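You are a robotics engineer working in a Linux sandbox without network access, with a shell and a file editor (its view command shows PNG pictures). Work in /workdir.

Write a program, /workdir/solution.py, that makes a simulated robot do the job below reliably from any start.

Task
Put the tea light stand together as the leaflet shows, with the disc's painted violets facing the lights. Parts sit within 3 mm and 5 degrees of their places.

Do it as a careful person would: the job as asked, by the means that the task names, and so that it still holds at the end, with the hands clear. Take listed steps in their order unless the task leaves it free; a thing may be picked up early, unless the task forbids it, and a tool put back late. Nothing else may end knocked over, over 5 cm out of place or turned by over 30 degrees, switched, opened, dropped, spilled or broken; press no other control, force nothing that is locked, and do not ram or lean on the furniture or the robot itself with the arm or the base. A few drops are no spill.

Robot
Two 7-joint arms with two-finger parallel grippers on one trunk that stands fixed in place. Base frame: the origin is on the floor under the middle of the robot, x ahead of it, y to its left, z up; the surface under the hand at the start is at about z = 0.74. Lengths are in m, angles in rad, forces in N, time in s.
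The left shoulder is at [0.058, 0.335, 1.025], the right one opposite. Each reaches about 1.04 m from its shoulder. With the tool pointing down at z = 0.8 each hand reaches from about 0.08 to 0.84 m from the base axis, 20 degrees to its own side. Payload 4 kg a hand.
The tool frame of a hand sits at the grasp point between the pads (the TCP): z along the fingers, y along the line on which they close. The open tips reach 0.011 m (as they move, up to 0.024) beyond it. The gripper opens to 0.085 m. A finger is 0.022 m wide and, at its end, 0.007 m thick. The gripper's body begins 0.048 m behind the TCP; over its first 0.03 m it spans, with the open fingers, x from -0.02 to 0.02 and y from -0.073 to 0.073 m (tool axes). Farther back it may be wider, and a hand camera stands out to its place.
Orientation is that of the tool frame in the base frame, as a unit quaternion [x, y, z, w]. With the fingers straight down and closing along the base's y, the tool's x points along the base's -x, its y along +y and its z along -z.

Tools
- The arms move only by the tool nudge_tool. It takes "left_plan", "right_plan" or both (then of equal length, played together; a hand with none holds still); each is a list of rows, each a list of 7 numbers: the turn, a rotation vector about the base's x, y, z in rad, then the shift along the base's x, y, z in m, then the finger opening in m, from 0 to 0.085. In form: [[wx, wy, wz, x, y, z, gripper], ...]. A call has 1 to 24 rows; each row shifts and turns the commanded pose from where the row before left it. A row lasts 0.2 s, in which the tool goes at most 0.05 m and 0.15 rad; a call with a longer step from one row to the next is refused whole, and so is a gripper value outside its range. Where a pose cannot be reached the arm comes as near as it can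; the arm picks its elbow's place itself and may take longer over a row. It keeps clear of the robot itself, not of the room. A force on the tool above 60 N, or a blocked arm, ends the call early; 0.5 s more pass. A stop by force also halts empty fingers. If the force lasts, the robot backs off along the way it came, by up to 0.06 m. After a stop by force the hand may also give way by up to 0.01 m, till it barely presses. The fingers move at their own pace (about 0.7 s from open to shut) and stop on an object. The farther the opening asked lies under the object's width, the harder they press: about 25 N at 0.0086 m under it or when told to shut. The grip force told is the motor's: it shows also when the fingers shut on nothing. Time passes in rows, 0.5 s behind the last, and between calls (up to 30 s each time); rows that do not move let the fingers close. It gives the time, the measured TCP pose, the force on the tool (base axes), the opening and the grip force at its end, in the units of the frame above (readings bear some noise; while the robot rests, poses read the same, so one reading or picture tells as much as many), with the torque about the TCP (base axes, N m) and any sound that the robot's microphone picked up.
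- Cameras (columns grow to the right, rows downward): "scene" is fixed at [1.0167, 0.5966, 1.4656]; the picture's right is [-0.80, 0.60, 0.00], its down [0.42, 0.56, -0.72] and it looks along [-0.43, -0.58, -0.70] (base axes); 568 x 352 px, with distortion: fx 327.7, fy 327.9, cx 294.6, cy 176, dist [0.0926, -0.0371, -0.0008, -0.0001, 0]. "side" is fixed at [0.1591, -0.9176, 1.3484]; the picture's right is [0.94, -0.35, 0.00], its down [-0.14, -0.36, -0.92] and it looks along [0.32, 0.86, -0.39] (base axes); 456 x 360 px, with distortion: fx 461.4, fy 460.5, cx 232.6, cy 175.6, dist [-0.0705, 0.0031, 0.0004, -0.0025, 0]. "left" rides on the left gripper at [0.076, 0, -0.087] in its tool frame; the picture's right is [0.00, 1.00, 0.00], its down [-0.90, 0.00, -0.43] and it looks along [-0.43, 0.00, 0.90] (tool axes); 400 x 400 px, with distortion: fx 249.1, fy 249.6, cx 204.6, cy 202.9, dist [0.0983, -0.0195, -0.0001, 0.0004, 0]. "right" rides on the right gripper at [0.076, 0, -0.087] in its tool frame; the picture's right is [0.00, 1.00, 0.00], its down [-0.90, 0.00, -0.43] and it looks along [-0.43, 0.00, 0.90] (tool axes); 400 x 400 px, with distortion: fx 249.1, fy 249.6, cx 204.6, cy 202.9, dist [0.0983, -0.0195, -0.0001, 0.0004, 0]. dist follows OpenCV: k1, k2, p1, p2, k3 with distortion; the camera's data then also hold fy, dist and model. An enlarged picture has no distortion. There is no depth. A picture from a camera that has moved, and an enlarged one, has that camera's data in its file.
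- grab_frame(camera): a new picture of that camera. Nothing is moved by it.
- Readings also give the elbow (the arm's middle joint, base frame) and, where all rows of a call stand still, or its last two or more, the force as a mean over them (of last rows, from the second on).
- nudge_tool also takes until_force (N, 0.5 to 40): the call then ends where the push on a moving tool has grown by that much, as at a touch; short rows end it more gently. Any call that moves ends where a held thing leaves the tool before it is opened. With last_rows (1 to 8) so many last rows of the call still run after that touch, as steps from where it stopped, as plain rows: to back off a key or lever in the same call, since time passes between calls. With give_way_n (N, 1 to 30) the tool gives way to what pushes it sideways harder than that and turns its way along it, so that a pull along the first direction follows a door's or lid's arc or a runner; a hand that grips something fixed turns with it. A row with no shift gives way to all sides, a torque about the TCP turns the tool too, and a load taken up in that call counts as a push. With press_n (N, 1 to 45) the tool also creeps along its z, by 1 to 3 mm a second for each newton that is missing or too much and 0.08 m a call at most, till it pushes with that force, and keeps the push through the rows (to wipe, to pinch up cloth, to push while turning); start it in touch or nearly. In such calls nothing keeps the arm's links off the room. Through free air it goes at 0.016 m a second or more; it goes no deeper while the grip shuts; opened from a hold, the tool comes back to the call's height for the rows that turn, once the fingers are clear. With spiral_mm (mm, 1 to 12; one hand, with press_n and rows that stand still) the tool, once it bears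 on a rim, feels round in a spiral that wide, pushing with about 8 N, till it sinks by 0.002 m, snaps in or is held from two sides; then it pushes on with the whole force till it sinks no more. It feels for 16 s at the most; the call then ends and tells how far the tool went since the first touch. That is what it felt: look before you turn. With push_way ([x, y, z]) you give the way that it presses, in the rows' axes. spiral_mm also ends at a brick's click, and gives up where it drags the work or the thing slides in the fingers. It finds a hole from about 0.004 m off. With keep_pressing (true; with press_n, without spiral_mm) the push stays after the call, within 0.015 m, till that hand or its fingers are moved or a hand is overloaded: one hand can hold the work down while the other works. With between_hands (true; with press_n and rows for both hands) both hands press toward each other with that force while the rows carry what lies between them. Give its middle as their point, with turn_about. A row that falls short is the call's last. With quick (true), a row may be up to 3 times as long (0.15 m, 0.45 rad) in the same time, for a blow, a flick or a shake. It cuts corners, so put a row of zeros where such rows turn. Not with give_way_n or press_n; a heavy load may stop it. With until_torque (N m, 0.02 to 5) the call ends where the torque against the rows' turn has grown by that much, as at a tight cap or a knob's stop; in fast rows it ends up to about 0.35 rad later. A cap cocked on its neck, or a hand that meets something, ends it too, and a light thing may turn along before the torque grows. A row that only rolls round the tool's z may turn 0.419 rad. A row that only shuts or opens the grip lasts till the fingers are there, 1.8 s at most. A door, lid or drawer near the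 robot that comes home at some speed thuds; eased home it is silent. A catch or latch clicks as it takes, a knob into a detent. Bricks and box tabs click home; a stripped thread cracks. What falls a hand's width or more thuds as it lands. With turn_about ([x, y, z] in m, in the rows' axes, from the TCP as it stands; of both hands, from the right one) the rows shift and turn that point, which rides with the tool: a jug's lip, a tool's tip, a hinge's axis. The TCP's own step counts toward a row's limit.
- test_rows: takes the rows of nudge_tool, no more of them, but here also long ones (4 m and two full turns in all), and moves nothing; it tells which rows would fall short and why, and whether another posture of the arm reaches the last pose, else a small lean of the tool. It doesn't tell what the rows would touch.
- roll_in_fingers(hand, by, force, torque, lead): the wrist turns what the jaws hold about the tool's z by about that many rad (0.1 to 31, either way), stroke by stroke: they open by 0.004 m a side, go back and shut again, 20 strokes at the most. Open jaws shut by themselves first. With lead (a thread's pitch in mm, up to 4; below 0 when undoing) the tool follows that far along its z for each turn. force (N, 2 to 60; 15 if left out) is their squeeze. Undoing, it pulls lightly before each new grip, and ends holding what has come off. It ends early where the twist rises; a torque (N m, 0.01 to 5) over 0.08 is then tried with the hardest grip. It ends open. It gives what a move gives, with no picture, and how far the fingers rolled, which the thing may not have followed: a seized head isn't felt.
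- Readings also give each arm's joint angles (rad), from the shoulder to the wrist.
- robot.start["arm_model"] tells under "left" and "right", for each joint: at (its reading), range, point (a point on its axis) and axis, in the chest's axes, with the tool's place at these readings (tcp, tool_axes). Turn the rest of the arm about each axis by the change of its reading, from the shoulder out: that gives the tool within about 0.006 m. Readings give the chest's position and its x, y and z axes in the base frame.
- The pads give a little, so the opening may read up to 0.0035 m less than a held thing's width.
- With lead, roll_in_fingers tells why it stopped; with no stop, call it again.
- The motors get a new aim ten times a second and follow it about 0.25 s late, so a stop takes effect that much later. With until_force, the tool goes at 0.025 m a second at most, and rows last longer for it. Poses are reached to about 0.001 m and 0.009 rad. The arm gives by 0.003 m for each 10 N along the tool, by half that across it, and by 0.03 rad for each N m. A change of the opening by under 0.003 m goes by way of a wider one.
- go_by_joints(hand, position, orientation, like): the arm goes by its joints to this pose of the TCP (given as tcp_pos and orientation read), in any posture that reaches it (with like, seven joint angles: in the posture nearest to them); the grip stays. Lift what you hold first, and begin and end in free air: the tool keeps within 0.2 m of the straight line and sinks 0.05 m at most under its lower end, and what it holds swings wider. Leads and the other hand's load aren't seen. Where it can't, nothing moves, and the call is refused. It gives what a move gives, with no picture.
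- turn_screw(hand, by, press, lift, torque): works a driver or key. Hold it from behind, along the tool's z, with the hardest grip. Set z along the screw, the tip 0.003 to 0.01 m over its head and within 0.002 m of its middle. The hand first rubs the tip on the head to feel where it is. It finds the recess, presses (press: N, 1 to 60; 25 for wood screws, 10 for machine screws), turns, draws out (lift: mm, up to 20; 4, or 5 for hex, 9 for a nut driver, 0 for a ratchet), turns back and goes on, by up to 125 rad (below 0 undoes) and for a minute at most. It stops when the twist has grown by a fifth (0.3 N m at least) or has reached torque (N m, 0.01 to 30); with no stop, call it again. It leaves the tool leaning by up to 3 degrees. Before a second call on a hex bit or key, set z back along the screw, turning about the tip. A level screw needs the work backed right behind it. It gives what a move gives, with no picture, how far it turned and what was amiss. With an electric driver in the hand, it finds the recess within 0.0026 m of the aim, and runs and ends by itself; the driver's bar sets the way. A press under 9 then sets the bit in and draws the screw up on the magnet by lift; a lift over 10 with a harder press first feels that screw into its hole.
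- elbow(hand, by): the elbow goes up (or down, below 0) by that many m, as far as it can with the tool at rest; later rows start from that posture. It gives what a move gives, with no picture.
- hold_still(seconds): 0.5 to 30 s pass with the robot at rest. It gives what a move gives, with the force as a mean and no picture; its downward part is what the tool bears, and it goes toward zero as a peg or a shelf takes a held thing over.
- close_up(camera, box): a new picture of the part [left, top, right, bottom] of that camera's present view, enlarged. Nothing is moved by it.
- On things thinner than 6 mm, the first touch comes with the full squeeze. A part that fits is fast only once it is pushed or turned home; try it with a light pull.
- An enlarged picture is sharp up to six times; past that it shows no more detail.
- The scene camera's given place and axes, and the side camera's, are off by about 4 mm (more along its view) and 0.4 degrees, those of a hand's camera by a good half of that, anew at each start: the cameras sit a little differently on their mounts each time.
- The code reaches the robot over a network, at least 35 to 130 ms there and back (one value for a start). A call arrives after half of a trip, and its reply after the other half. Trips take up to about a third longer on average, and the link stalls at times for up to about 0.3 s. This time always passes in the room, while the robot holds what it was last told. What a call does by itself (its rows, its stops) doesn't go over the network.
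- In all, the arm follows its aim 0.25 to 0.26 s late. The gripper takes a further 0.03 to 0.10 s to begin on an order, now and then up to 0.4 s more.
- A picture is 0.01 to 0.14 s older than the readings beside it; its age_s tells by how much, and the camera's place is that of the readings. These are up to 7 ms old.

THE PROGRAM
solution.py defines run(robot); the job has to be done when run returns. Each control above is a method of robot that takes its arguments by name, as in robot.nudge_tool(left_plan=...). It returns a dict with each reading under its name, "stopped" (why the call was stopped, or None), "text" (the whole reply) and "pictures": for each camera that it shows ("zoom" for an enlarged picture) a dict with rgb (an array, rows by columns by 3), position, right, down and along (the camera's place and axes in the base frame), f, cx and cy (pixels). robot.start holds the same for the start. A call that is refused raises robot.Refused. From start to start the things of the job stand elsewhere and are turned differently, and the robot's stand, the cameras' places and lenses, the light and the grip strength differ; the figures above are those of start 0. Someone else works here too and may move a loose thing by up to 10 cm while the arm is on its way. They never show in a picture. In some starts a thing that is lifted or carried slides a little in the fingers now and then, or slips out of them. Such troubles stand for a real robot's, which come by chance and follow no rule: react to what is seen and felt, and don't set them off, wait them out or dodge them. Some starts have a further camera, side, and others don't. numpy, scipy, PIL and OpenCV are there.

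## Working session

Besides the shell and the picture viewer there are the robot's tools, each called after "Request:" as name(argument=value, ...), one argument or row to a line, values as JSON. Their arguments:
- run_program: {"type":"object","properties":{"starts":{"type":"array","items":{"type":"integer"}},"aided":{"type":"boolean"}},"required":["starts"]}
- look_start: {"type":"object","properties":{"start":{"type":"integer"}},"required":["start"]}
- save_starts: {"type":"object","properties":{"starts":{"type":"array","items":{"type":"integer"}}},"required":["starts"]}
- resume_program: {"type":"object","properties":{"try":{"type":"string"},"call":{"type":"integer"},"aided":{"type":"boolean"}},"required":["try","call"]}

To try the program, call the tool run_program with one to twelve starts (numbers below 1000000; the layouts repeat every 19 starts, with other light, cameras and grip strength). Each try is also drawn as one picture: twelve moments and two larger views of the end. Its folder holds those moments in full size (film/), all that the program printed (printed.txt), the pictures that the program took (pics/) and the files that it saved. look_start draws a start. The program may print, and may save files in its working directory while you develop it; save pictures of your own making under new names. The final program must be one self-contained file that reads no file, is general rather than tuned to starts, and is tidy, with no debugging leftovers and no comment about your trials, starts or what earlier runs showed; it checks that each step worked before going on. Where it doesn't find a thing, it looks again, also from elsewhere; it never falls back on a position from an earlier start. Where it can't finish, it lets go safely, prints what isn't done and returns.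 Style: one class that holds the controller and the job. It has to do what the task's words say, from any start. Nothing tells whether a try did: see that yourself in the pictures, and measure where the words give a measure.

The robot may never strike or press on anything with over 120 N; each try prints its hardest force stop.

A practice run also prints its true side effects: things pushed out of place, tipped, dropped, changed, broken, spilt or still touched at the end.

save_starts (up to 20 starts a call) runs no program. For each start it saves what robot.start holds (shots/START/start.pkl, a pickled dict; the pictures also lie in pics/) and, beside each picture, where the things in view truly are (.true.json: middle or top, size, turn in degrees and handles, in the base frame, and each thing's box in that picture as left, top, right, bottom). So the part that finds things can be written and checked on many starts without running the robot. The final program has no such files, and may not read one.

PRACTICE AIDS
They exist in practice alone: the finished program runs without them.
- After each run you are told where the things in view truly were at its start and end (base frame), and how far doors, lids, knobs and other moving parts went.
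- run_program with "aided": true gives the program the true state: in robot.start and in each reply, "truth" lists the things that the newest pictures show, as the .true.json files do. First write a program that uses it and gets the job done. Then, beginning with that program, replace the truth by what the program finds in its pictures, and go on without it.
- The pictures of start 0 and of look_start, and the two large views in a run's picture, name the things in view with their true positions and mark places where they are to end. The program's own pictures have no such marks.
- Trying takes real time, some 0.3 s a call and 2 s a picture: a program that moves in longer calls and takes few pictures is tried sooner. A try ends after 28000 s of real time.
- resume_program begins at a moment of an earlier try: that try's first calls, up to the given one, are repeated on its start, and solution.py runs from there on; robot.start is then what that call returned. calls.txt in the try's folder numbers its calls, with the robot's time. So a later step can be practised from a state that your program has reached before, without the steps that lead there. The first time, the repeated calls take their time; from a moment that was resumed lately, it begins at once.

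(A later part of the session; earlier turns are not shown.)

View /workdir/dev/a.png

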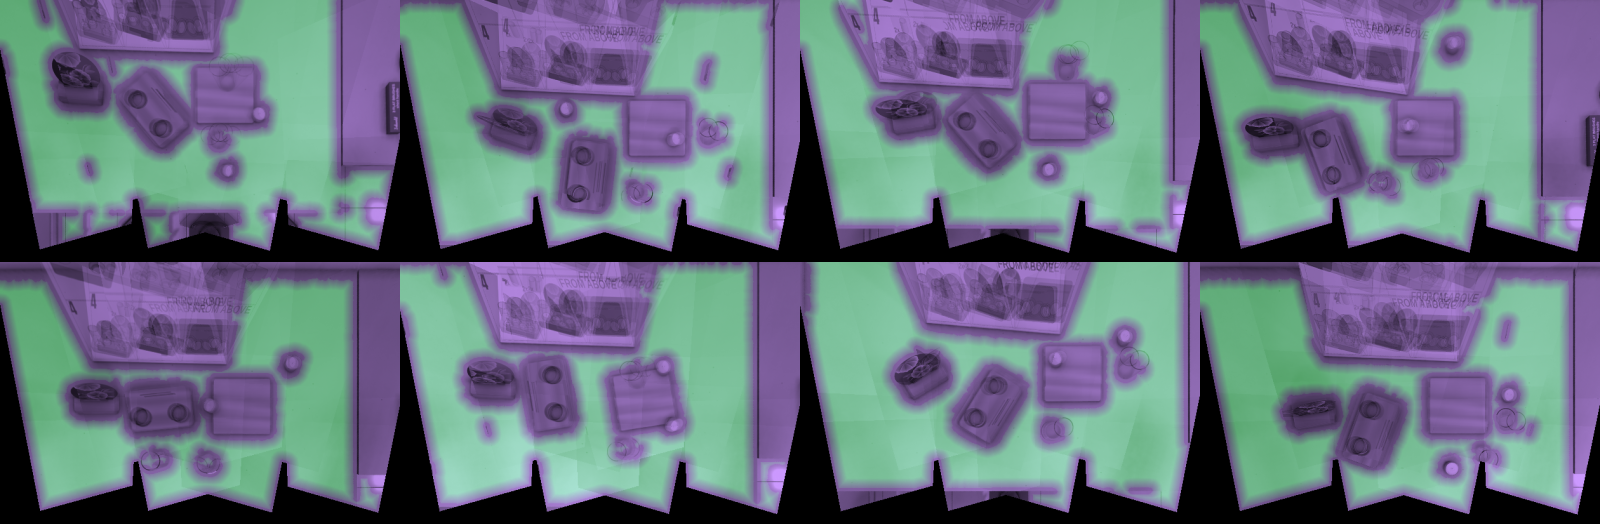

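```bash
cd /workdir && ls -la . src dev runs | head -120 && cat src/a_core.py
```

```text
.:
total 60
drwxr-xr-x  8 agent agent  4096 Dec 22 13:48 .
drwxr-xr-x 22 root  root   4096 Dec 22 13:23 ..
drwxr-xr-x  2 agent agent  4096 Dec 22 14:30 dev
drwxr-xr-x  2 agent agent  4096 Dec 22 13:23 pics
drwxr-xr-x 52 agent agent  4096 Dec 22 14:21 runs
drwxr-xr-x 31 agent agent  4096 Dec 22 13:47 shots
-rw-r--r--  1 agent agent 26708 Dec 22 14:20 solution.py
drwxr-xr-x  2 agent agent  4096 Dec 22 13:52 src
drwxr-xr-x  3 agent agent  4096 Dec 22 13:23 start0

dev:
total 8604
drwxr-xr-x 2 agent agent    4096 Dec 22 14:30 .
drwxr-xr-x 8 agent agent    4096 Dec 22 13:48 ..
-rw-r--r-- 1 agent agent  933531 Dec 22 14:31 a.png
-rw-r--r-- 1 agent agent 2302814 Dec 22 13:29 b.png
-rw-r--r-- 1 agent agent    4881 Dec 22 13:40 base.py
-rw-r--r-- 1 agent agent     575 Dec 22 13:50 cal100.pkl
-rw-r--r-- 1 agent agent     575 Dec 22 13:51 cal1000.pkl
-rw-r--r-- 1 agent agent     575 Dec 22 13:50 cal101.pkl
-rw-r--r-- 1 agent agent     575 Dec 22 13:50 cal102.pkl
-rw-r--r-- 1 agent agent     575 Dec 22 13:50 cal103.pkl
-rw-r--r-- 1 agent agent     575 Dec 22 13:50 cal104.pkl
-rw-r--r-- 1 agent agent     575 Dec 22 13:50 cal105.pkl
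-rw-r--r-- 1 agent agent     575 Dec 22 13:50 cal106.pkl
-rw-r--r-- 1 agent agent     575 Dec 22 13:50 cal107.pkl
-rw-r--r-- 1 agent agent     575 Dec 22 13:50 cal108.pkl
-rw-r--r-- 1 agent agent     575 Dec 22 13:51 cal109.pkl
-rw-r--r-- 1 agent agent     575 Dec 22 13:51 cal110.pkl
-rw-r--r-- 1 agent agent     575 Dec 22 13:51 cal111.pkl
-rw-r--r-- 1 agent agent     575 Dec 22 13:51 cal112.pkl
-rw-r--r-- 1 agent agent     575 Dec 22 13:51 cal113.pkl
-rw-r--r-- 1 agent agent     575 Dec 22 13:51 cal2.pkl
-rw-r--r-- 1 agent agent     575 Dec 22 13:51 cal45.pkl
-rw-r--r-- 1 agent agent     575 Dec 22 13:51 cal77777.pkl
-rw-r--r-- 1 agent agent     575 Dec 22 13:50 cal95.pkl
-rw-r--r-- 1 agent agent     575 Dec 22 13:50 cal96.pkl
-rw-r--r-- 1 agent agent     575 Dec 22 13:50 cal97.pkl
-rw-r--r-- 1 agent agent     575 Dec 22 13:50 cal98.pkl
-rw-r--r-- 1 agent agent     575 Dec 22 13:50 cal99.pkl
-rw-r--r-- 1 agent agent    1740 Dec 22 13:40 collect.py
-rw-r--r-- 1 agent agent    4163 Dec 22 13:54 exp1.py
-rw-r--r-- 1 agent agent    1771 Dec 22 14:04 exp2.py
-rw-r--r-- 1 agent agent    2577 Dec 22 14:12 exp3.py
-rw-r--r-- 1 agent agent    3001 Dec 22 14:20 exp4.py
-rw-r--r-- 1 agent agent    4538 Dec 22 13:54 exp_core.py
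-rw-r--r-- 1 agent agent     933 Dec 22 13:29 grid.py
-rw-r--r-- 1 agent agent     562 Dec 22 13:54 layouts.py
-rw-r--r-- 1 agent agent    2179 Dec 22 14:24 lib.py
-rw-r--r-- 1 agent agent 3350002 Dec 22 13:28 m0.png
-rw-r--r-- 1 agent agent 1972057 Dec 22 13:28 m1.png
-rw-r--r-- 1 agent agent     585 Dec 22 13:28 mont.py
-rw-r--r-- 1 agent agent    1966 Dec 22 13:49 mounts.pkl
-rw-r--r-- 1 agent agent     465 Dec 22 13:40 show.py
-rw-r--r-- 1 agent agent     508 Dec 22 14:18 slips.py
-rw-r--r-- 1 agent agent     965 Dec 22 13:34 t1.py
-rw-r--r-- 1 agent agent    1126 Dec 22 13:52 t10.py
-rw-r--r-- 1 agent agent     465 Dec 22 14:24 t11.py
-rw-r--r-- 1 agent agent    1399 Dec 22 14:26 t12.py
-rw-r--r-- 1 agent agent     516 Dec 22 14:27 t13.py
-rw-r--r-- 1 agent agent    1189 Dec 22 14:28 t14.py
-rw-r--r-- 1 agent agent     752 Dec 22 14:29 t15.py
-rw-r--r-- 1 agent agent     991 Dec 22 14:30 t16.py
-rw-r--r-- 1 agent agent     848 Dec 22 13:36 t2.py
-rw-r--r-- 1 agent agent    3372 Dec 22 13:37 t3.py
-rw-r--r-- 1 agent agent     507 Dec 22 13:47 t4.py
-rw-r--r-- 1 agent agent     990 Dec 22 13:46 t5.py
-rw-r--r-- 1 agent agent    1693 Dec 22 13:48 t6.py
-rw-r--r-- 1 agent agent    2649 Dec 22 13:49 t7.py
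-rw-r--r-- 1 agent agent     988 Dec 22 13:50 t8.py
-rw-r--r-- 1 agent agent    1599 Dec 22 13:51 t9.py
-rw-r--r-- 1 agent agent     546 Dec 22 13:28 truth.py

runs:
total 208
drwxr-xr-x 52 agent agent 4096 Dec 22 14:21 .
drwxr-xr-x  8 agent agent 4096 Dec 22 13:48 ..
drwxr-xr-x  4 agent agent 4096 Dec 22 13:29 002_start7
drwxr-xr-x  4 agent agent 4096 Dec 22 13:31 003_start7
drwxr-xr-x  4 agent agent 4096 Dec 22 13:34 004_start7
drwxr-xr-x  4 agent agent 4096 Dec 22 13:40 006_start1000
drwxr-xr-x  4 agent agent 4096 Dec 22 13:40 006_start2
drwxr-xr-x  4 agent agent 4096 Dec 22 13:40 006_start45
drwxr-xr-x  4 agent agent 4096 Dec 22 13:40 006_start77777
drwxr-xr-x  4 agent agent 4096 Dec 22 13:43 007_start100
drwxr-xr-x  4 agent agent 4096 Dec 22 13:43 007_start101
drwxr-xr-x  4 agent agent 4096 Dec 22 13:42 007_start102
drwxr-xr-x  4 agent agent 4096 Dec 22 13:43 007_start103
drwxr-xr-x  4 agent agent 4096 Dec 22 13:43 007_start104
drwxr-xr-x  4 agent agent 4096 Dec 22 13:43 007_start105
drwxr-xr-x  4 agent agent 4096 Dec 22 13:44 007_start106
drwxr-xr-x  4 agent agent 4096 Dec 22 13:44 007_start95
drwxr-xr-x  4 agent agent 4096 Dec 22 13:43 007_start96
drwxr-xr-x  4 agent agent 4096 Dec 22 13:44 007_start97
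drwxr-xr-x  4 agent agent 4096 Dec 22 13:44 007_start98
drwxr-xr-x  4 agent agent 4096 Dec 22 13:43 007_start99
drwxr-xr-x  4 agent agent 4096 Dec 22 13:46 008_start107
drwxr-xr-x  4 agent agent 4096 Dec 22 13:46 008_start108
drwxr-xr-x  4 agent agent 4096 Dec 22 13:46 008_start109
drwxr-xr-x  4 agent agent 4096 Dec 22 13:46 008_start110
drwxr-xr-x  4 agent agent 4096 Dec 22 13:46 008_start111
drwxr-xr-x  4 agent agent 4096 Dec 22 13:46 008_start112
drwxr-xr-x  4 agent agent 4096 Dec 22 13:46 008_start113
drwxr-xr-x  4 agent agent 4096 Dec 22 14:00 010_start5
drwxr-xr-x  4 agent agent 4096 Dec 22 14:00 010_start9
drwxr-xr-x  4 agent agent 4096 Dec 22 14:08 011_start5
drwxr-xr-x  4 agent agent 4096 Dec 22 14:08 011_start9
drwxr-xr-x  4 agent agent 4096 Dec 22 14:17 012_start1
drwxr-xr-x  4 agent agent 4096 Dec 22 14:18 012_start11
drwxr-xr-x  4 agent agent 4096 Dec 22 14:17 012_start14
drwxr-xr-x  4 agent agent 4096 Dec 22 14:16 012_start15
drwxr-xr-x  4 agent agent 4096 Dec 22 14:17 012_start16
drwxr-xr-x  4 agent agent 4096 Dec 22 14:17 012_start17
drwxr-xr-x  4 agent agent 4096 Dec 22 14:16 012_start18
drwxr-xr-x  4 agent agent 4096 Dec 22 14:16 012_start3
drwxr-xr-x  4 agent agent 4096 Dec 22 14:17 012_start4
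drwxr-xr-x  4 agent agent 4096 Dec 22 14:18 012_start5
"""Assembles the tea light stand: disc into the slot, lights into the rings, chimneys over them.

Everything is measured with the hand cameras, by fitting the parts' outlines to enlarged pictures.
Poses are 4x4 matrices in the base frame; lengths are in m, angles in rad.
"""
from itertools import combinations
from types import SimpleNamespace

import cv2
import numpy as np
from scipy.ndimage import gaussian_filter1d
from scipy.spatial.transform import Rotation

# The robot
SIDE = {"left": 1, "right": -1}
SHOULDER = {hand: np.array([0.058, 0.335 * side, 1.025]) for hand, side in SIDE.items()}
WRIST_TO_TCP = 0.31
OPEN = 0.085
CAMERA_PLACE = (0.0757, 0.0, -0.0872)
CAMERA_PITCH = 0.4437

X, Y, Z = np.eye(3)


# ---------------------------------------------------------------- geometry

def rotation(vector):
    return cv2.Rodrigues(np.asarray(vector, float))[0]


def rotation_vector(matrix):
    return Rotation.from_matrix(matrix[:3, :3]).as_rotvec()


def frame(place=(0, 0, 0), turn=(0, 0, 0)):
    pose = np.eye(4)
    pose[:3, :3] = rotation(turn)
    pose[:3, 3] = place
    return pose


def apply(pose, points):
    return np.asarray(points) @ pose[:3, :3].T + pose[:3, 3]


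def shifted(pose, by):
    return frame(by) @ pose


def norm(vectors):
    return np.linalg.norm(vectors, axis=-1)


def wrap(angle):
    return (angle + np.pi) % (2 * np.pi) - np.pi


def azimuth(vector):
    return np.arctan2(vector[1], vector[0])


def tilt_onto(axis):
    """The shortest turn that takes the vertical onto an axis."""
    across = np.cross(Z, axis)
    return across / max(norm(across), 1e-9) * np.arctan2(norm(across), axis[2])


def unit_circle(count):
    angles = np.linspace(0, 2 * np.pi, count, endpoint=False)
    return np.column_stack([np.cos(angles), np.sin(angles), np.zeros(count)])


inverse = np.linalg.inv
DOWN = frame(turn=np.pi * Y)
CAMERA = frame(CAMERA_PLACE, -CAMERA_PITCH * Y) @ frame(turn=np.pi / 2 * Z)


def tool_pose(place, yaw, tilt=(0, 0, 0)):
    return frame(place, tilt) @ frame(turn=yaw * Z) @ DOWN


def yaw_and_tilt(tool):
    tilt = tilt_onto(-tool[:3, 2])
    return azimuth(rotation(-tilt) @ -tool[:3, 0]), tilt


def tip_reach(opening):
    """How far the finger tips reach beyond the TCP; they swing forward as they shut."""
    return np.sqrt(0.05715 ** 2 - (opening / 2 - 0.0049) ** 2) - 0.0326


# ---------------------------------------------------------------- pictures

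def camera_pose(picture):
    pose = frame(picture["position"])
    axes = np.column_stack([picture["right"], picture["down"], picture["along"]])
    pose[:3, :3] = Rotation.from_matrix(axes).as_matrix()
    return pose


def make_view(picture, mount=np.eye(4), cast=(1, 1, 1)):
    """An enlarged picture with its true camera pose, split into channels that ignore exposure."""
    rgb = picture["rgb"].astype(np.float32) / np.float32(cast)
    red, green, blue = cv2.split(rgb)
    total = red + green + blue + 30
    glare = np.clip((picture["rgb"].max(axis=2).astype(np.float32) - 235) / 20, 0, 1)
    view = SimpleNamespace(
        pose=camera_pose(picture) @ mount, f=picture["f"],
        middle=np.array([picture["cx"], picture["cy"]]) - 0.5, size=np.array(red.shape[::-1]),
        grey=np.log(total + 60), wood=4 * (red - blue) / total,
        lilac=(0.7 * red + 1.3 * blue - 2 * green) / total, leaf=(green - red) / total)
    view.wax = 6 * np.clip(view.lilac, 0, 0.09) + 0.1 * glare
    view.pale_wax = view.wax + 0.3 * view.grey
    return view


def project(view, points):
    """Pixels of points, and the picture's scale there in pixels per metre."""
    local = (points - view.pose[:3, 3]) @ view.pose[:3, :3]
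    scale = view.f / np.maximum(local[..., 2], 1e-3)
    return local[..., :2] * scale[..., None] + view.middle, scale


def rays(view, pixels):
    local = np.insert((pixels - view.middle) / view.f, 2, 1, axis=-1)
    return local / norm(local)[..., None] @ view.pose[:3, :3].T


def in_picture(view, pixels):
    return ((pixels >= 0) & (pixels <= view.size - 1)).all(axis=-1)


def sample(image, pixels):
    flat = pixels.reshape(-1, 2).astype(np.float32)
    padded = np.pad(flat, ((0, -len(flat) % 256), (0, 0))).reshape(-1, 256, 2)
    values = cv2.remap(image, padded, None, cv2.INTER_LINEAR, borderMode=cv2.BORDER_REPLICATE)
    return values.ravel()[:len(flat)].reshape(pixels.shape[:-1])


# ---------------------------------------------------------------- fitting outlines

FIXED = 1e-5
PROFILES = {"rise": (1, 1), "fall": (1, -1), "groove": (2, 1), "ridge": (2, -1)}


def line(start, end, outward, channel, profile, width=0.0003, count=16):
    """A straight feature; the profile tells what the channel does across it, going outward."""
    along = np.subtract(end, start)
    return SimpleNamespace(points=np.linspace(start, end, count), along=np.tile(along / norm(along), (count, 1)),
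                           outward=np.tile(outward, (count, 1)), channel=channel, profile=profile, width=width)


def circle(middle, radius, channel, profile, width=0.0003, count=48, turn=(0, 0, 0)):
    """A round feature, level unless turned."""
    axes = rotation(turn)
    outward = unit_circle(count) @ axes.T
    return SimpleNamespace(points=middle + radius * outward, along=np.cross(axes[:, 2], outward),
                           outward=outward, channel=channel, profile=profile, width=width)


def find_feature(view, pose, feature, reach):
    """Searches across a feature for where the picture shows it, up to `reach` from where it should be."""
    pixels, scale = project(view, apply(pose, feature.points))
    along = project(view, apply(pose, feature.points + 1e-4 * feature.along))[0] - pixels
    outward = project(view, apply(pose, feature.points + 1e-4 * feature.outward))[0] - pixels
    across = along[:, ::-1] * [1, -1] / np.maximum(norm(along), 1e-9)[:, None]
    across *= np.where((across * outward).sum(axis=1) < 0, -1, 1)[:, None]
    width = max(feature.width, 0.8 / scale.mean(), reach / 10)
    step = min(width / 3, 1e-4 + reach / 50)
    offsets = step * np.arange(-int((reach + 3 * width) / step), int((reach + 3 * width) / step) + 1)
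    probes = pixels[:, None] + (across * scale[:, None])[:, None] * offsets[:, None]
    order, sign = PROFILES[feature.profile]
    response = gaussian_filter1d(sample(getattr(view, feature.channel), probes), width / step, order=order, truncate=5)
    response *= sign * (width / step) ** order
    near = np.flatnonzero(np.abs(offsets) <= reach)
    best, rows = near[response[:, near].argmax(axis=1)], np.arange(len(pixels))
    before, peak, after = (response[rows, best + k] for k in (-1, 0, 1))
    offset = offsets[best] + step * np.clip((after - before) / np.maximum(4 * peak - 2 * before - 2 * after, 1e-9), -1, 1)
    spots = pixels + across * (scale * offset)[:, None]
    return SimpleNamespace(
        seen=in_picture(view, pixels), spots=spots, across=across / scale[:, None],
        found=in_picture(view, spots) & (peak > 0.025) & (peak >= before) & (peak >= after))


def fit(views, features, pose_of, slack, reaches, visible=None):
    """Fits the parameters of pose_of(parameters, view), each of which is zero give or take its slack.

    Gives the parameters, and for each view the share of the visible outline that bears them out.
    """
    slack = np.asarray(slack, float)
    parameters = np.zeros(len(slack))
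    for reach in reaches:
        sightings = []
        for view in views:
            pose = pose_of(parameters, view)
            hits = [find_feature(view, pose, feature, reach) for feature in features]
            points = np.vstack([feature.points for feature in features])
            seen, found, spots, across = (np.concatenate([getattr(hit, key) for hit in hits])
                                          for key in ("seen", "found", "spots", "across"))
            if visible:
                seen &= visible(view, pose, points)
            use = seen & found
            sightings.append((view, points[use], spots[use], across[use], seen.sum()))

        def misses(trial):
            return [((project(view, apply(pose_of(trial, view), points))[0] - spots) * across).sum(axis=1)
                    for view, points, spots, across, _ in sightings]

        noise = max(0.0002, reach / 6)
        for _ in range(4):
            miss = np.concatenate(misses(parameters))
            slopes = np.column_stack([(np.concatenate(misses(parameters + 1e-5 * unit)) - miss) / 1e-5
                                      for unit in np.eye(len(slack))])
            weighted = slopes.T / (noise ** 2 + miss ** 2) / 4
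            parameters = parameters - np.linalg.solve(weighted @ slopes + np.diag(slack ** -2),
                                                      weighted @ miss + parameters / slack ** 2)
    support = [(np.abs(miss) < 0.5 * reaches[-1]).sum() / max(sighting[-1], 12)
               for miss, sighting in zip(misses(parameters), sightings)]
    return parameters, np.array(support)


def fit_pose(views, features, guess, slack, reach, visible=None):
    """Refines a pose; the slack is that of its shifts along and turns about its own axes."""
    def pose_of(parameters, view=None):
        return guess @ frame(parameters[:3], parameters[3:])

    reaches = [step for step in (0.008, 0.005, 0.003, 0.002, 0.0012, 0.0012) if step <= reach]
    parameters, support = fit(views, features, pose_of, slack, reaches, visible)
    return pose_of(parameters), support


def best_of(fits, enough=0.7):
    """The first of a run of fits that is well borne out, else the best."""
    tried = []
    for pose, support in fits:
        tried.append((pose, support))
        if support.min() > enough:
            break
    return max(tried, key=lambda entry: entry[1].mean())
```

```bash
cd /workdir && cat src/b_parts.py
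```

```text
# ---------------------------------------------------------------- the parts

# Stand: origin in the middle of its top, x along the slot, y from the recesses toward the slot.
STAND_HALF = np.array([0.1, 0.06, 0.015])
RECESSES = [np.array([side * 0.056, -0.02, 0.0]) for side in (-1, 1)]
SLOT = np.array([0.0, 0.04, 0.0])
RINGS = [circle(recess - 0.007 * Z, 0.0206, "grey", "ridge", 0.0008) for recess in RECESSES]
BORES = [circle(recess - 0.001 * Z, 0.0269, "grey", "rise") for recess in RECESSES]
SLOT_LINE = [line(SLOT - [0.04, 0, 0.0006], SLOT + [0.04, 0, -0.0006], Y, "grey", "groove", 0.0012, 40)]
EDGES = [line(middle + along, middle - along, outward, "wood", "fall", 0.0005, 12)
         for outward, along in ((X, 0.045 * Y), (-X, 0.045 * Y), (Y, 0.085 * X), (-Y, 0.085 * X))
         for middle in (outward * (STAND_HALF + 0.0004) - 0.0005 * Z, outward * (STAND_HALF - 0.0004) - 0.029 * Z)]

# Lights and chimneys: origin in the middle of the upper rim, z up the axis.
LIGHT = SimpleNamespace(name="tea light", radius=0.019, height=0.022, width=0.038, pivot=0.0055, bite=0.005,
                        sunk=0.012, least_support=0.45,
                        outline=[circle(0 * Z, 0.01853, "wax", "fall", 0.0004, 72)])
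CHIMNEY = SimpleNamespace(name="chimney", radius=0.026, height=0.065, width=0.052, pivot=0.026, bite=0.014,
                          sunk=0.012, least_support=0.24,
                          outline=[circle(0 * Z, 0.02462, "grey", "groove", 0.0012, 72)])

# Disc: origin in its middle, the violets facing -y, z up as in the leaflet, with the half flower beside it.
HALF_FLOWER = -0.25
DISC = SimpleNamespace(name="disc", radius=0.06, height=0.06, width=0.0012, pivot=0.0, bite=-0.003, sunk=0.019,
                       outline=[circle(face * Y, 0.06, "grey", "rise", count=90, turn=np.pi / 2 * X)
                                for face in (-0.0006, 0.0006)])
HOLDER_HALF = np.array([0.065, 0.035, 0.016])
LEAFLET = SimpleNamespace(width=0.42, height=0.265, slope=1.78)

# Edges of the open finger pads, in the tool frame.
PADS = [line(np.multiply(start, mirror), np.multiply(end, mirror), outward * mirror, "grey", profile, 0.0002)
        for mirror in ([1, 1, 1], [1, -1, 1])
        for start, end, outward, profile in [
            ([-0.011, 0.0427, -0.025], [-0.011, 0.0427, 0.004], -Y, "rise"),
            ([-0.006, 0.0424, 0.0102], [0.006, 0.0424, 0.0102], -Y, "rise"),
            ([0.011, 0.0493, -0.025], [0.011, 0.0493, -0.002], Y, "fall"),
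            ([0.011, 0.0442, -0.025], [0.011, 0.0442, 0.004], -Y, "fall"),
            ([0.011, 0.0448, -0.0267], [0.011, 0.0482, -0.0267], -Z, "fall"),
            ([-0.011, 0.043, -0.0267], [-0.011, 0.047, -0.0267], -Z, "rise"),
            ([0.011, 0.043, 0.0072], [0.011, 0.047, 0.0072], Z, "rise")]]


def fit_mount(views):
    """How the camera sits on its mount, from pictures of the open fingers."""
    def tool_of(parameters, view):
        return view.pose @ inverse(CAMERA @ frame(parameters[:3], parameters[3:]))

    parameters, support = fit(views, PADS, tool_of, [0.002] * 3 + [0.003] * 3,
                              [0.006, 0.004, 0.002, 0.001, 0.0005, 0.0005])
    return frame(parameters[:3], parameters[3:]), support.min()


# ---------------------------------------------------------------- searching the table

CELL = 0.002
CELLS = np.stack(np.meshgrid(np.arange(0.2, 1.02, CELL), np.arange(-0.6, 0.66, CELL), indexing="ij"), axis=-1)


def colour_cast(pictures, table):
    """The colour in which a camera shows the grey table."""
    colours = []
    for picture in pictures:
        view = make_view(picture)
        spots = np.array([[x, y, table] for x in np.arange(0.34, 0.7, 0.01) for y in np.arange(-0.4, 0.5, 0.01)])
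        pixels = project(view, spots)[0]
        columns, rows = pixels[in_picture(view, pixels)].astype(int).T
        colours.append(picture["rgb"][rows, columns] + 1.0)
    colours = np.vstack(colours)
    colours /= colours.mean(axis=1, keepdims=True)
    blueness = colours[:, 2] - colours[:, 0]
    return np.median(colours[blueness >= np.percentile(blueness, 35)], axis=0)


def plan_view(view, image, height):
    """An image of a view laid onto a level plane, with the mask of the cells that it covers."""
    pixels = project(view, np.dstack([CELLS, np.full(CELLS.shape[:2], height)]))[0]
    return sample(image, pixels), in_picture(view, pixels).astype(np.float32)


def mosaic(views, image_of, height):
    layers = [plan_view(view, image_of(view).astype(np.float32), height) for view in views]
    return sum(image * mask for image, mask in layers) / np.maximum(sum(mask for _, mask in layers), 1)


def kernel_cells(reach):
    steps = CELL * np.arange(-round(reach / CELL), round(reach / CELL) + 1)
    return np.stack(np.meshgrid(steps, steps, indexing="ij"), axis=-1)


def average_over(image, mask):
    return cv2.filter2D(image, -1, (mask / mask.sum()).astype(np.float32), borderType=cv2.BORDER_CONSTANT)


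def ring_average(image, inner, outer):
    radius = norm(kernel_cells(outer))
    return average_over(image, (radius >= inner) & (radius <= outer))


def peaks(score, count, apart, least):
    """The cells of the highest separate peaks."""
    score, found = score.copy(), []
    while len(found) < count and score.max() > least:
        found.append(np.unravel_index(score.argmax(), score.shape))
        score[norm(CELLS - CELLS[found[-1]]) < apart] = least
    return found


def dark_lines(view, point, width):
    """How much darker than both its sides each pixel is, for lines up to a width near a point."""
    size = int(np.clip(width * project(view, point)[1], 3, 60)) | 1
    element = cv2.getStructuringElement(cv2.MORPH_ELLIPSE, (size, size))
    return cv2.morphologyEx(cv2.GaussianBlur(view.grey, (0, 0), 0.6), cv2.MORPH_BLACKHAT, element)


def is_wood(view):
    return (view.wood > 0.25) & (view.lilac < 0.02)


def fit_stand(views, guess, reach, rise=0.001, hidden=None):
    def visible(view, pose, points):
        outside = np.sign(points) * (np.abs(points) > STAND_HALF - 0.002) * [1, 1, 0]
        side_shows = ((apply(inverse(pose), view.pose[:3, 3]) - points) * outside).sum(axis=1) > 0
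        outlines = side_shows == (points[:, 2] < -STAND_HALF[2])
        return outlines & ~hidden(view, apply(pose, points)) if hidden else outlines

    return fit_pose(views, RINGS + BORES + SLOT_LINE + EDGES, guess, [0.01, 0.01, rise, FIXED, FIXED, 0.1],
                    reach, visible)


def find_stand(views, table, free):
    """The stand is the wooden top with two dark rings at the right distance and a slot beside them."""
    top = table + 2 * STAND_HALF[2]
    wood = mosaic(views, is_wood, top)
    dark = mosaic(views, lambda view: np.minimum(dark_lines(view, ground_point(view, top), 0.018), 0.5), top)
    score = (ring_average(dark, 0.02, 0.027) - ring_average(dark, 0.03, 0.037)) * ring_average(wood, 0.03, 0.037) ** 2
    holes = [np.append(CELLS[cell], top) for cell in peaks(score * free, 8, 0.03, 0.04)]
    best, best_support = None, 0.45
    for first in holes:
        for second in holes:
            if abs(norm(second - first) - norm(RECESSES[1] - RECESSES[0])) < 0.01:
                guess = frame((first + second) / 2, azimuth(second - first) * Z) @ frame(-RECESSES[0][1] * Y)
                near = views_of(views, guess[:3, 3], -0.03)
                pose, _ = fit_stand(near, guess, 0.005)
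                support = min(support_of(near, features, pose) for features in (BORES[:1], BORES[1:], SLOT_LINE))
                if support > best_support:
                    best, best_support = pose, support
    return best


def support_of(views, features, pose, reach=0.003):
    """The share of an outline that the views show where a pose puts it."""
    hits = [find_feature(view, pose, feature, reach) for view in views for feature in features]
    return sum((hit.seen & hit.found).sum() for hit in hits) / max(sum(hit.seen.sum() for hit in hits), 20)


def ground_point(view, height):
    """Where the middle of a picture meets a level plane."""
    ray = rays(view, view.size / 2)
    return view.pose[:3, 3] + ray * (height - view.pose[2, 3]) / min(ray[2], -0.1)


def views_of(views, point, margin=0.0):
    """The views that have a point in the picture, with a margin around it."""
    def shows(view):
        pixel, scale = project(view, point)
        return scale < 1e5 and (pixel > margin * scale).all() and (pixel < view.size - margin * scale).all()

    return [view for view in views if shows(view)]


def rim_response(view, kind, point):
    if kind is LIGHT:
        return view.pale_wax
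    return np.minimum(dark_lines(view, point, 0.005), 0.3)


def spot_rounds(views, kind, table, free):
    """Places that may be the upper rim of a light or a chimney, the likeliest first."""
    height = table + kind.height + 0.005
    scores = []
    for view in views:
        image, mask = plan_view(view, rim_response(view, kind, ground_point(view, height)), height)
        inside, outside = ((0, 0.016), (0.022, 0.028)) if kind is LIGHT else ((0.021, 0.029), (0.032, 0.04))
        if kind is LIGHT:
            score = ring_average(image, *inside) - ring_average(image, *outside)
            score -= 2 * np.sqrt(np.maximum(ring_average(image ** 2, 0, 0.012) - ring_average(image, 0, 0.012) ** 2, 0))
        else:
            score = ring_average(image, *inside) - 0.7 * (ring_average(image, *outside) + ring_average(image, 0, 0.016))
        scores.append(score * (ring_average(mask, 0, kind.radius) > 0.8))
    least = 0.15 if kind is LIGHT else 0.008
    return [np.append(CELLS[cell], height) for cell in peaks(np.max(scores, axis=0) * free, 8, 0.025, least)]


def search_round(views, kind, spot, span, rise):
    """The best of a grid of places and leans of a light or chimney around a spot."""
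    leans = [0 * Z] + [lean * way for lean in (0.15, 0.3, 0.45) for way in unit_circle(round(lean * 40))]
    steps = np.arange(-span, span + 1e-6, 0.0025)
    places = spot + np.array([[x, y, z] for x in steps for y in steps for z in np.arange(-rise, rise + 1e-6, 0.004)])
    rims = np.array([unit_circle(20) @ rotation(lean).T for lean in leans], np.float32)
    total = np.zeros((len(places), len(leans)))
    for view in views:
        image = cv2.GaussianBlur(rim_response(view, kind, spot), (0, 0), 0.0012 * project(view, spot)[1])
        for radius, sign in ((0.0165, 1), (0.021, -1)) if kind is LIGHT else ((0.025, 1),):
            shape = project(view, spot + radius * rims)[0] - project(view, spot)[0]
            middles, scales = project(view, places)
            scales = np.float32(scales / project(view, spot)[1])
            total += sign * sample(image, np.float32(middles)[:, None, None]
                                   + scales[:, None, None, None] * np.float32(shape)).mean(axis=-1)
    place, lean = np.unravel_index(total.argmax(), total.shape)
    return frame(places[place], leans[lean])


def fit_round(views, kind, guess, slack=(0.01, 0.01, 0.01, 0.2, 0.2), reach=0.003, visible=None):
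    return fit_pose(views, kind.outline, guess, [*slack, FIXED], reach, visible)


def looks_like_wax(views, pose):
    spots = apply(pose, np.vstack([radius * unit_circle(12) for radius in (0.008, 0.012, 0.015)]))
    lilac, grey = np.swapaxes([[sample(image, project(view, spots)[0]) for image in (view.lilac, view.grey)]
                               for view in views], 0, 1)
    return np.median(lilac, axis=1).max() > 0.015 and grey.std(axis=1).min() < 0.07


def find_rounds(views, kind, ground, free):
    """The poses of the lights or chimneys that stand at a height, with their support, the surest first."""
    found = []
    for spot in spot_rounds(views, kind, ground, free):
        near = views_of(views, spot, 0.01)
        if near:
            pose, support = fit_round(near, kind, search_round(near, kind, spot, 0.01, 0.008))
            support = (support.mean() + support.max()) / 2
            if (support > kind.least_support and pose[2, 3] > ground + kind.height - 0.008
                    and (kind is CHIMNEY or looks_like_wax(near, pose))):
                found.append((pose, support))
    return sorted(found, key=lambda entry: -entry[1])


def fit_held_round(view, kind, tool, expected):
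    """Where a light or chimney is in the fingers: where it was, slid down, or turned between the pads."""
    def clear_of_pads(view, pose, points):
        return np.abs(apply(inverse(tool) @ pose, points)[:, 1]) < 0.88 * kind.radius

    def fit_from(guess, lean):
        return fit_round([view], kind, guess, (0.003, 0.003, 0.01, lean, lean), visible=clear_of_pads)

    slid = [shifted(expected, -drop * Z) for drop in np.arange(0, kind.pivot + kind.bite, 0.005)]
    pose, support = best_of(fit_from(guess, 0.004) for guess in slid)
    if support[0] < 0.8:
        pads = tool @ frame((tip_reach(kind.width) - kind.bite) * Z)
        turned = [pads @ frame(turn=angle * Y) @ inverse(pads) @ pose for angle in (0, 0.2, -0.2, 0.4, -0.4)]
        other, other_support = best_of(fit_from(guess, 0.2) for guess in turned)
        if other_support[0] > support[0] + 0.15:
            return other, other_support[0]
    return pose, support[0]


def disc_silhouette(view, pose, points):
    """Which points of the disc's two edges outline it in a view, leaving out what a slot hides."""
    sight = apply(inverse(pose), view.pose[:3, 3]) - points
    rim_faces_camera = (sight * points * [1, 0, 1]).sum(axis=1) > 0
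    return (rim_faces_camera == (sight[:, 1] * points[:, 1] < 0)) & (points @ pose[2, :3] > -0.025)


def fit_disc(views, guess, reach):
    return fit_pose(views, DISC.outline, guess, [0.01, 0.01, 0.003, 0.06, FIXED, 0.1], reach, disc_silhouette)


def search_disc(views, guess):
    return best_of(fit_disc(views, guess @ frame(along * X, turn * Z), 0.008)
                   for turn in (0, -0.14, 0.14) for along in (0, -0.012, 0.012))


def find_disc(views, table, free):
    """The disc is an upright circle with a dark rim, standing in a wooden block."""
    def darkness(view):
        lines = dark_lines(view, ground_point(view, table), 0.01)
        return cv2.dilate(np.clip(np.maximum(lines, np.median(view.grey) - view.grey - 0.3), 0, 0.3), np.ones((5, 5)))

    middle = table + 0.07
    rim = [(0.057 * np.cos(angle), mosaic(views, darkness, middle + 0.057 * np.sin(angle)))
           for angle in (-0.1, 0.35, 0.7, 1.05, 1.4)]
    wood = ring_average(mosaic(views, is_wood, table + 2 * HOLDER_HALF[2]), 0, 0.05)
    yaws = np.arange(0, np.pi, 0.07)

    def along(image, yaw, by):
        return np.roll(image, np.round(by / CELL * np.array([np.cos(yaw), np.sin(yaw)])).astype(int), (0, 1))

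    scores = np.array([sum(along(image, yaw, side * reach) - along(image, yaw, side * (0.05 + reach / 3))
                           for reach, image in rim for side in (-1, 1)) for yaw in yaws])
    for cell in peaks(scores.max(axis=0) * (wood > 0.1) * free, 3, 0.04, 0.5):
        guess = frame(np.append(CELLS[cell], middle), yaws[scores[:, cell[0], cell[1]].argmax()] * Z)
        near = views_of(views, guess[:3, 3], -0.02)
        if near:
            pose, support = search_disc(near, guess)
            if support.mean() > 0.5:
                return pose
    return None


def orient_disc(views, pose):
    """Turns a fitted disc's frame so that -y is on the violets' side and z is at the picture's top."""
    ways = unit_circle(120)[:, [1, 2, 0]]
    spots = np.array([radius * ways for radius in np.arange(0.024, 0.0561, 0.002)])
    greenness = [np.mean(sample(view.leaf, project(view, apply(pose, spots))[0]) > 0.08) for view in views]
    front = views[int(np.argmax(greenness))]
    if max(greenness) < 0.015:
        return None
    if apply(inverse(pose), front.pose[:3, 3])[1] > 0:
        pose = pose @ frame(turn=np.pi * Z)
    petals = (sample(front.lilac, project(front, apply(pose, spots[-4:-1]))[0]) > 0.08).mean(axis=0)
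    way = petals * (ways @ pose[2, :3] > -0.6) @ ways
    return pose @ frame(turn=(np.arctan2(way[0], way[2]) - HALF_FLOWER) * Y)


def fit_held_disc(views, tool, expected):
    """The camera sees a held disc edge-on, as a line. The rays along which that line ends touch its rim."""
    camera = apply(inverse(tool), views[0].pose[:3, 3]) * [1, 0, 1]

    def end_of_line(view, angles):
        along = camera + 0.115 * np.column_stack([-np.sin(angles), 0 * angles, np.cos(angles)])
        probes = along[:, None] + np.outer(np.arange(-12, 13) * 0.0002, Y)
        grey = sample(cv2.GaussianBlur(view.grey, (0, 0), 1.2), project(view, apply(tool, probes))[0])
        left, right = grey[:, 7:-7] - grey[:, :-14], grey[:, 7:-7] - grey[:, 14:]
        contrast = (np.minimum(np.abs(left), np.abs(right)) * (left * right > 0)).max(axis=1)
        return angles[np.cumsum(np.minimum(contrast, 0.09) - 0.035).argmax()]

    near = end_of_line(views[0], np.linspace(0.36, 0.0, 240))
    far = end_of_line(views[1], np.linspace(0.88, 1.09, 140))
    middle = apply(inverse(tool), expected[:3, 3]) - camera
    if far > 0.91:
        way = (near + far) / 2
        middle = DISC.radius / np.sin((far - near) / 2) * np.array([-np.sin(way), 0, np.cos(way)])
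    else:  # the far end is behind the pads
        middle[2] = np.clip((DISC.radius + middle[0] * np.cos(near)) / -np.sin(max(near, 0.05)), 0.135, 0.165)
    return shifted(expected, apply(tool, (camera + middle) * [1, 0, 1]) - expected[:3, 3])


def bare_table(views, table):
    """For each cell of the bare table, how far it is from anything else: a thing, an edge, or what wasn't seen."""
    def plain(view):
        grey = cv2.medianBlur(np.uint8(np.clip(80 * (view.grey - 4), 0, 255)), 9)
        steps = cv2.morphologyEx(grey, cv2.MORPH_GRADIENT, np.ones((7, 7)))
        return (steps < 7) & (np.abs(cv2.blur(view.wood, (9, 9))) < 0.15)

    room = CELL * cv2.distanceTransform(np.uint8(mosaic(views, plain, table) > 0.7), cv2.DIST_L2, 5)
    patches = cv2.connectedComponents(np.uint8(room > 0.008))[1]
    sizes = np.bincount(patches.ravel(), weights=room.ravel() > 0.008)
    return room * (patches == sizes.argmax())


def printed_points(views):
    """Places of the marks that two views share."""
    sift, matcher, marks, points = cv2.SIFT_create(500), cv2.BFMatcher(), [], [np.zeros((0, 3))]
    for view in views:
        keys, codes = sift.detectAndCompute(np.uint8(np.clip(np.exp(view.grey) / 3 - 30, 0, 255)), None)
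        if len(keys) > 30:
            marks.append((view.pose[:3, 3], rays(view, np.array([key.pt for key in keys])), codes))
    for (first, first_rays, first_codes), (second, second_rays, second_codes) in combinations(marks, 2):
        pairs = np.array([(best.queryIdx, best.trainIdx) for best, runner_up
                          in matcher.knnMatch(first_codes, second_codes, 2) if best.distance < 0.75 * runner_up.distance])
        if len(pairs) and norm(second - first) > 0.05:
            one, other = first_rays[pairs[:, 0]], second_rays[pairs[:, 1]]
            across = np.cross(one, other)
            depth = (np.cross(second - first, other) * across).sum(axis=1) / (norm(across) ** 2 + 1e-12)
            meet = (np.abs(across @ (second - first)) < 0.003 * norm(across)) & (depth > 0.15) & (depth < 0.9)
            points.append(first + one[meet] * depth[meet, None])
    return np.vstack(points)


def find_leaflet(views, table):
    """The leaflet is the steep printed plane. Its frame lies on its foot, x pointing behind it."""
    points = printed_points(views)
    points = points[points[:, 2] > table + 0.01]
    if len(points) < 20:
        return None
    feet = []
    for yaw in np.arange(-1.2, 1.2, 0.01):
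        local = apply(frame(turn=-yaw * Z), points)
        depth = local[:, 0] - (local[:, 2] - table) / LEAFLET.slope
        ordered = np.sort(depth)
        foot = ordered[(np.searchsorted(ordered, ordered + 0.008) - np.arange(len(depth))).argmax()] + 0.004
        feet.append((yaw, foot, np.sort(local[np.abs(depth - foot) < 0.004, 1])))
    yaw, foot, along = max(feet, key=lambda entry: len(entry[2]))
    along = along[np.abs(along - np.median(along)) < 0.75 * LEAFLET.width]
    if len(along) < 20:
        return None
    seen = along[-2] - along[1]
    return SimpleNamespace(pose=frame(turn=yaw * Z) @ frame([foot, along[1] + seen / 2, table]),
                           half_width=max(LEAFLET.width - seen / 2, seen / 2))
```

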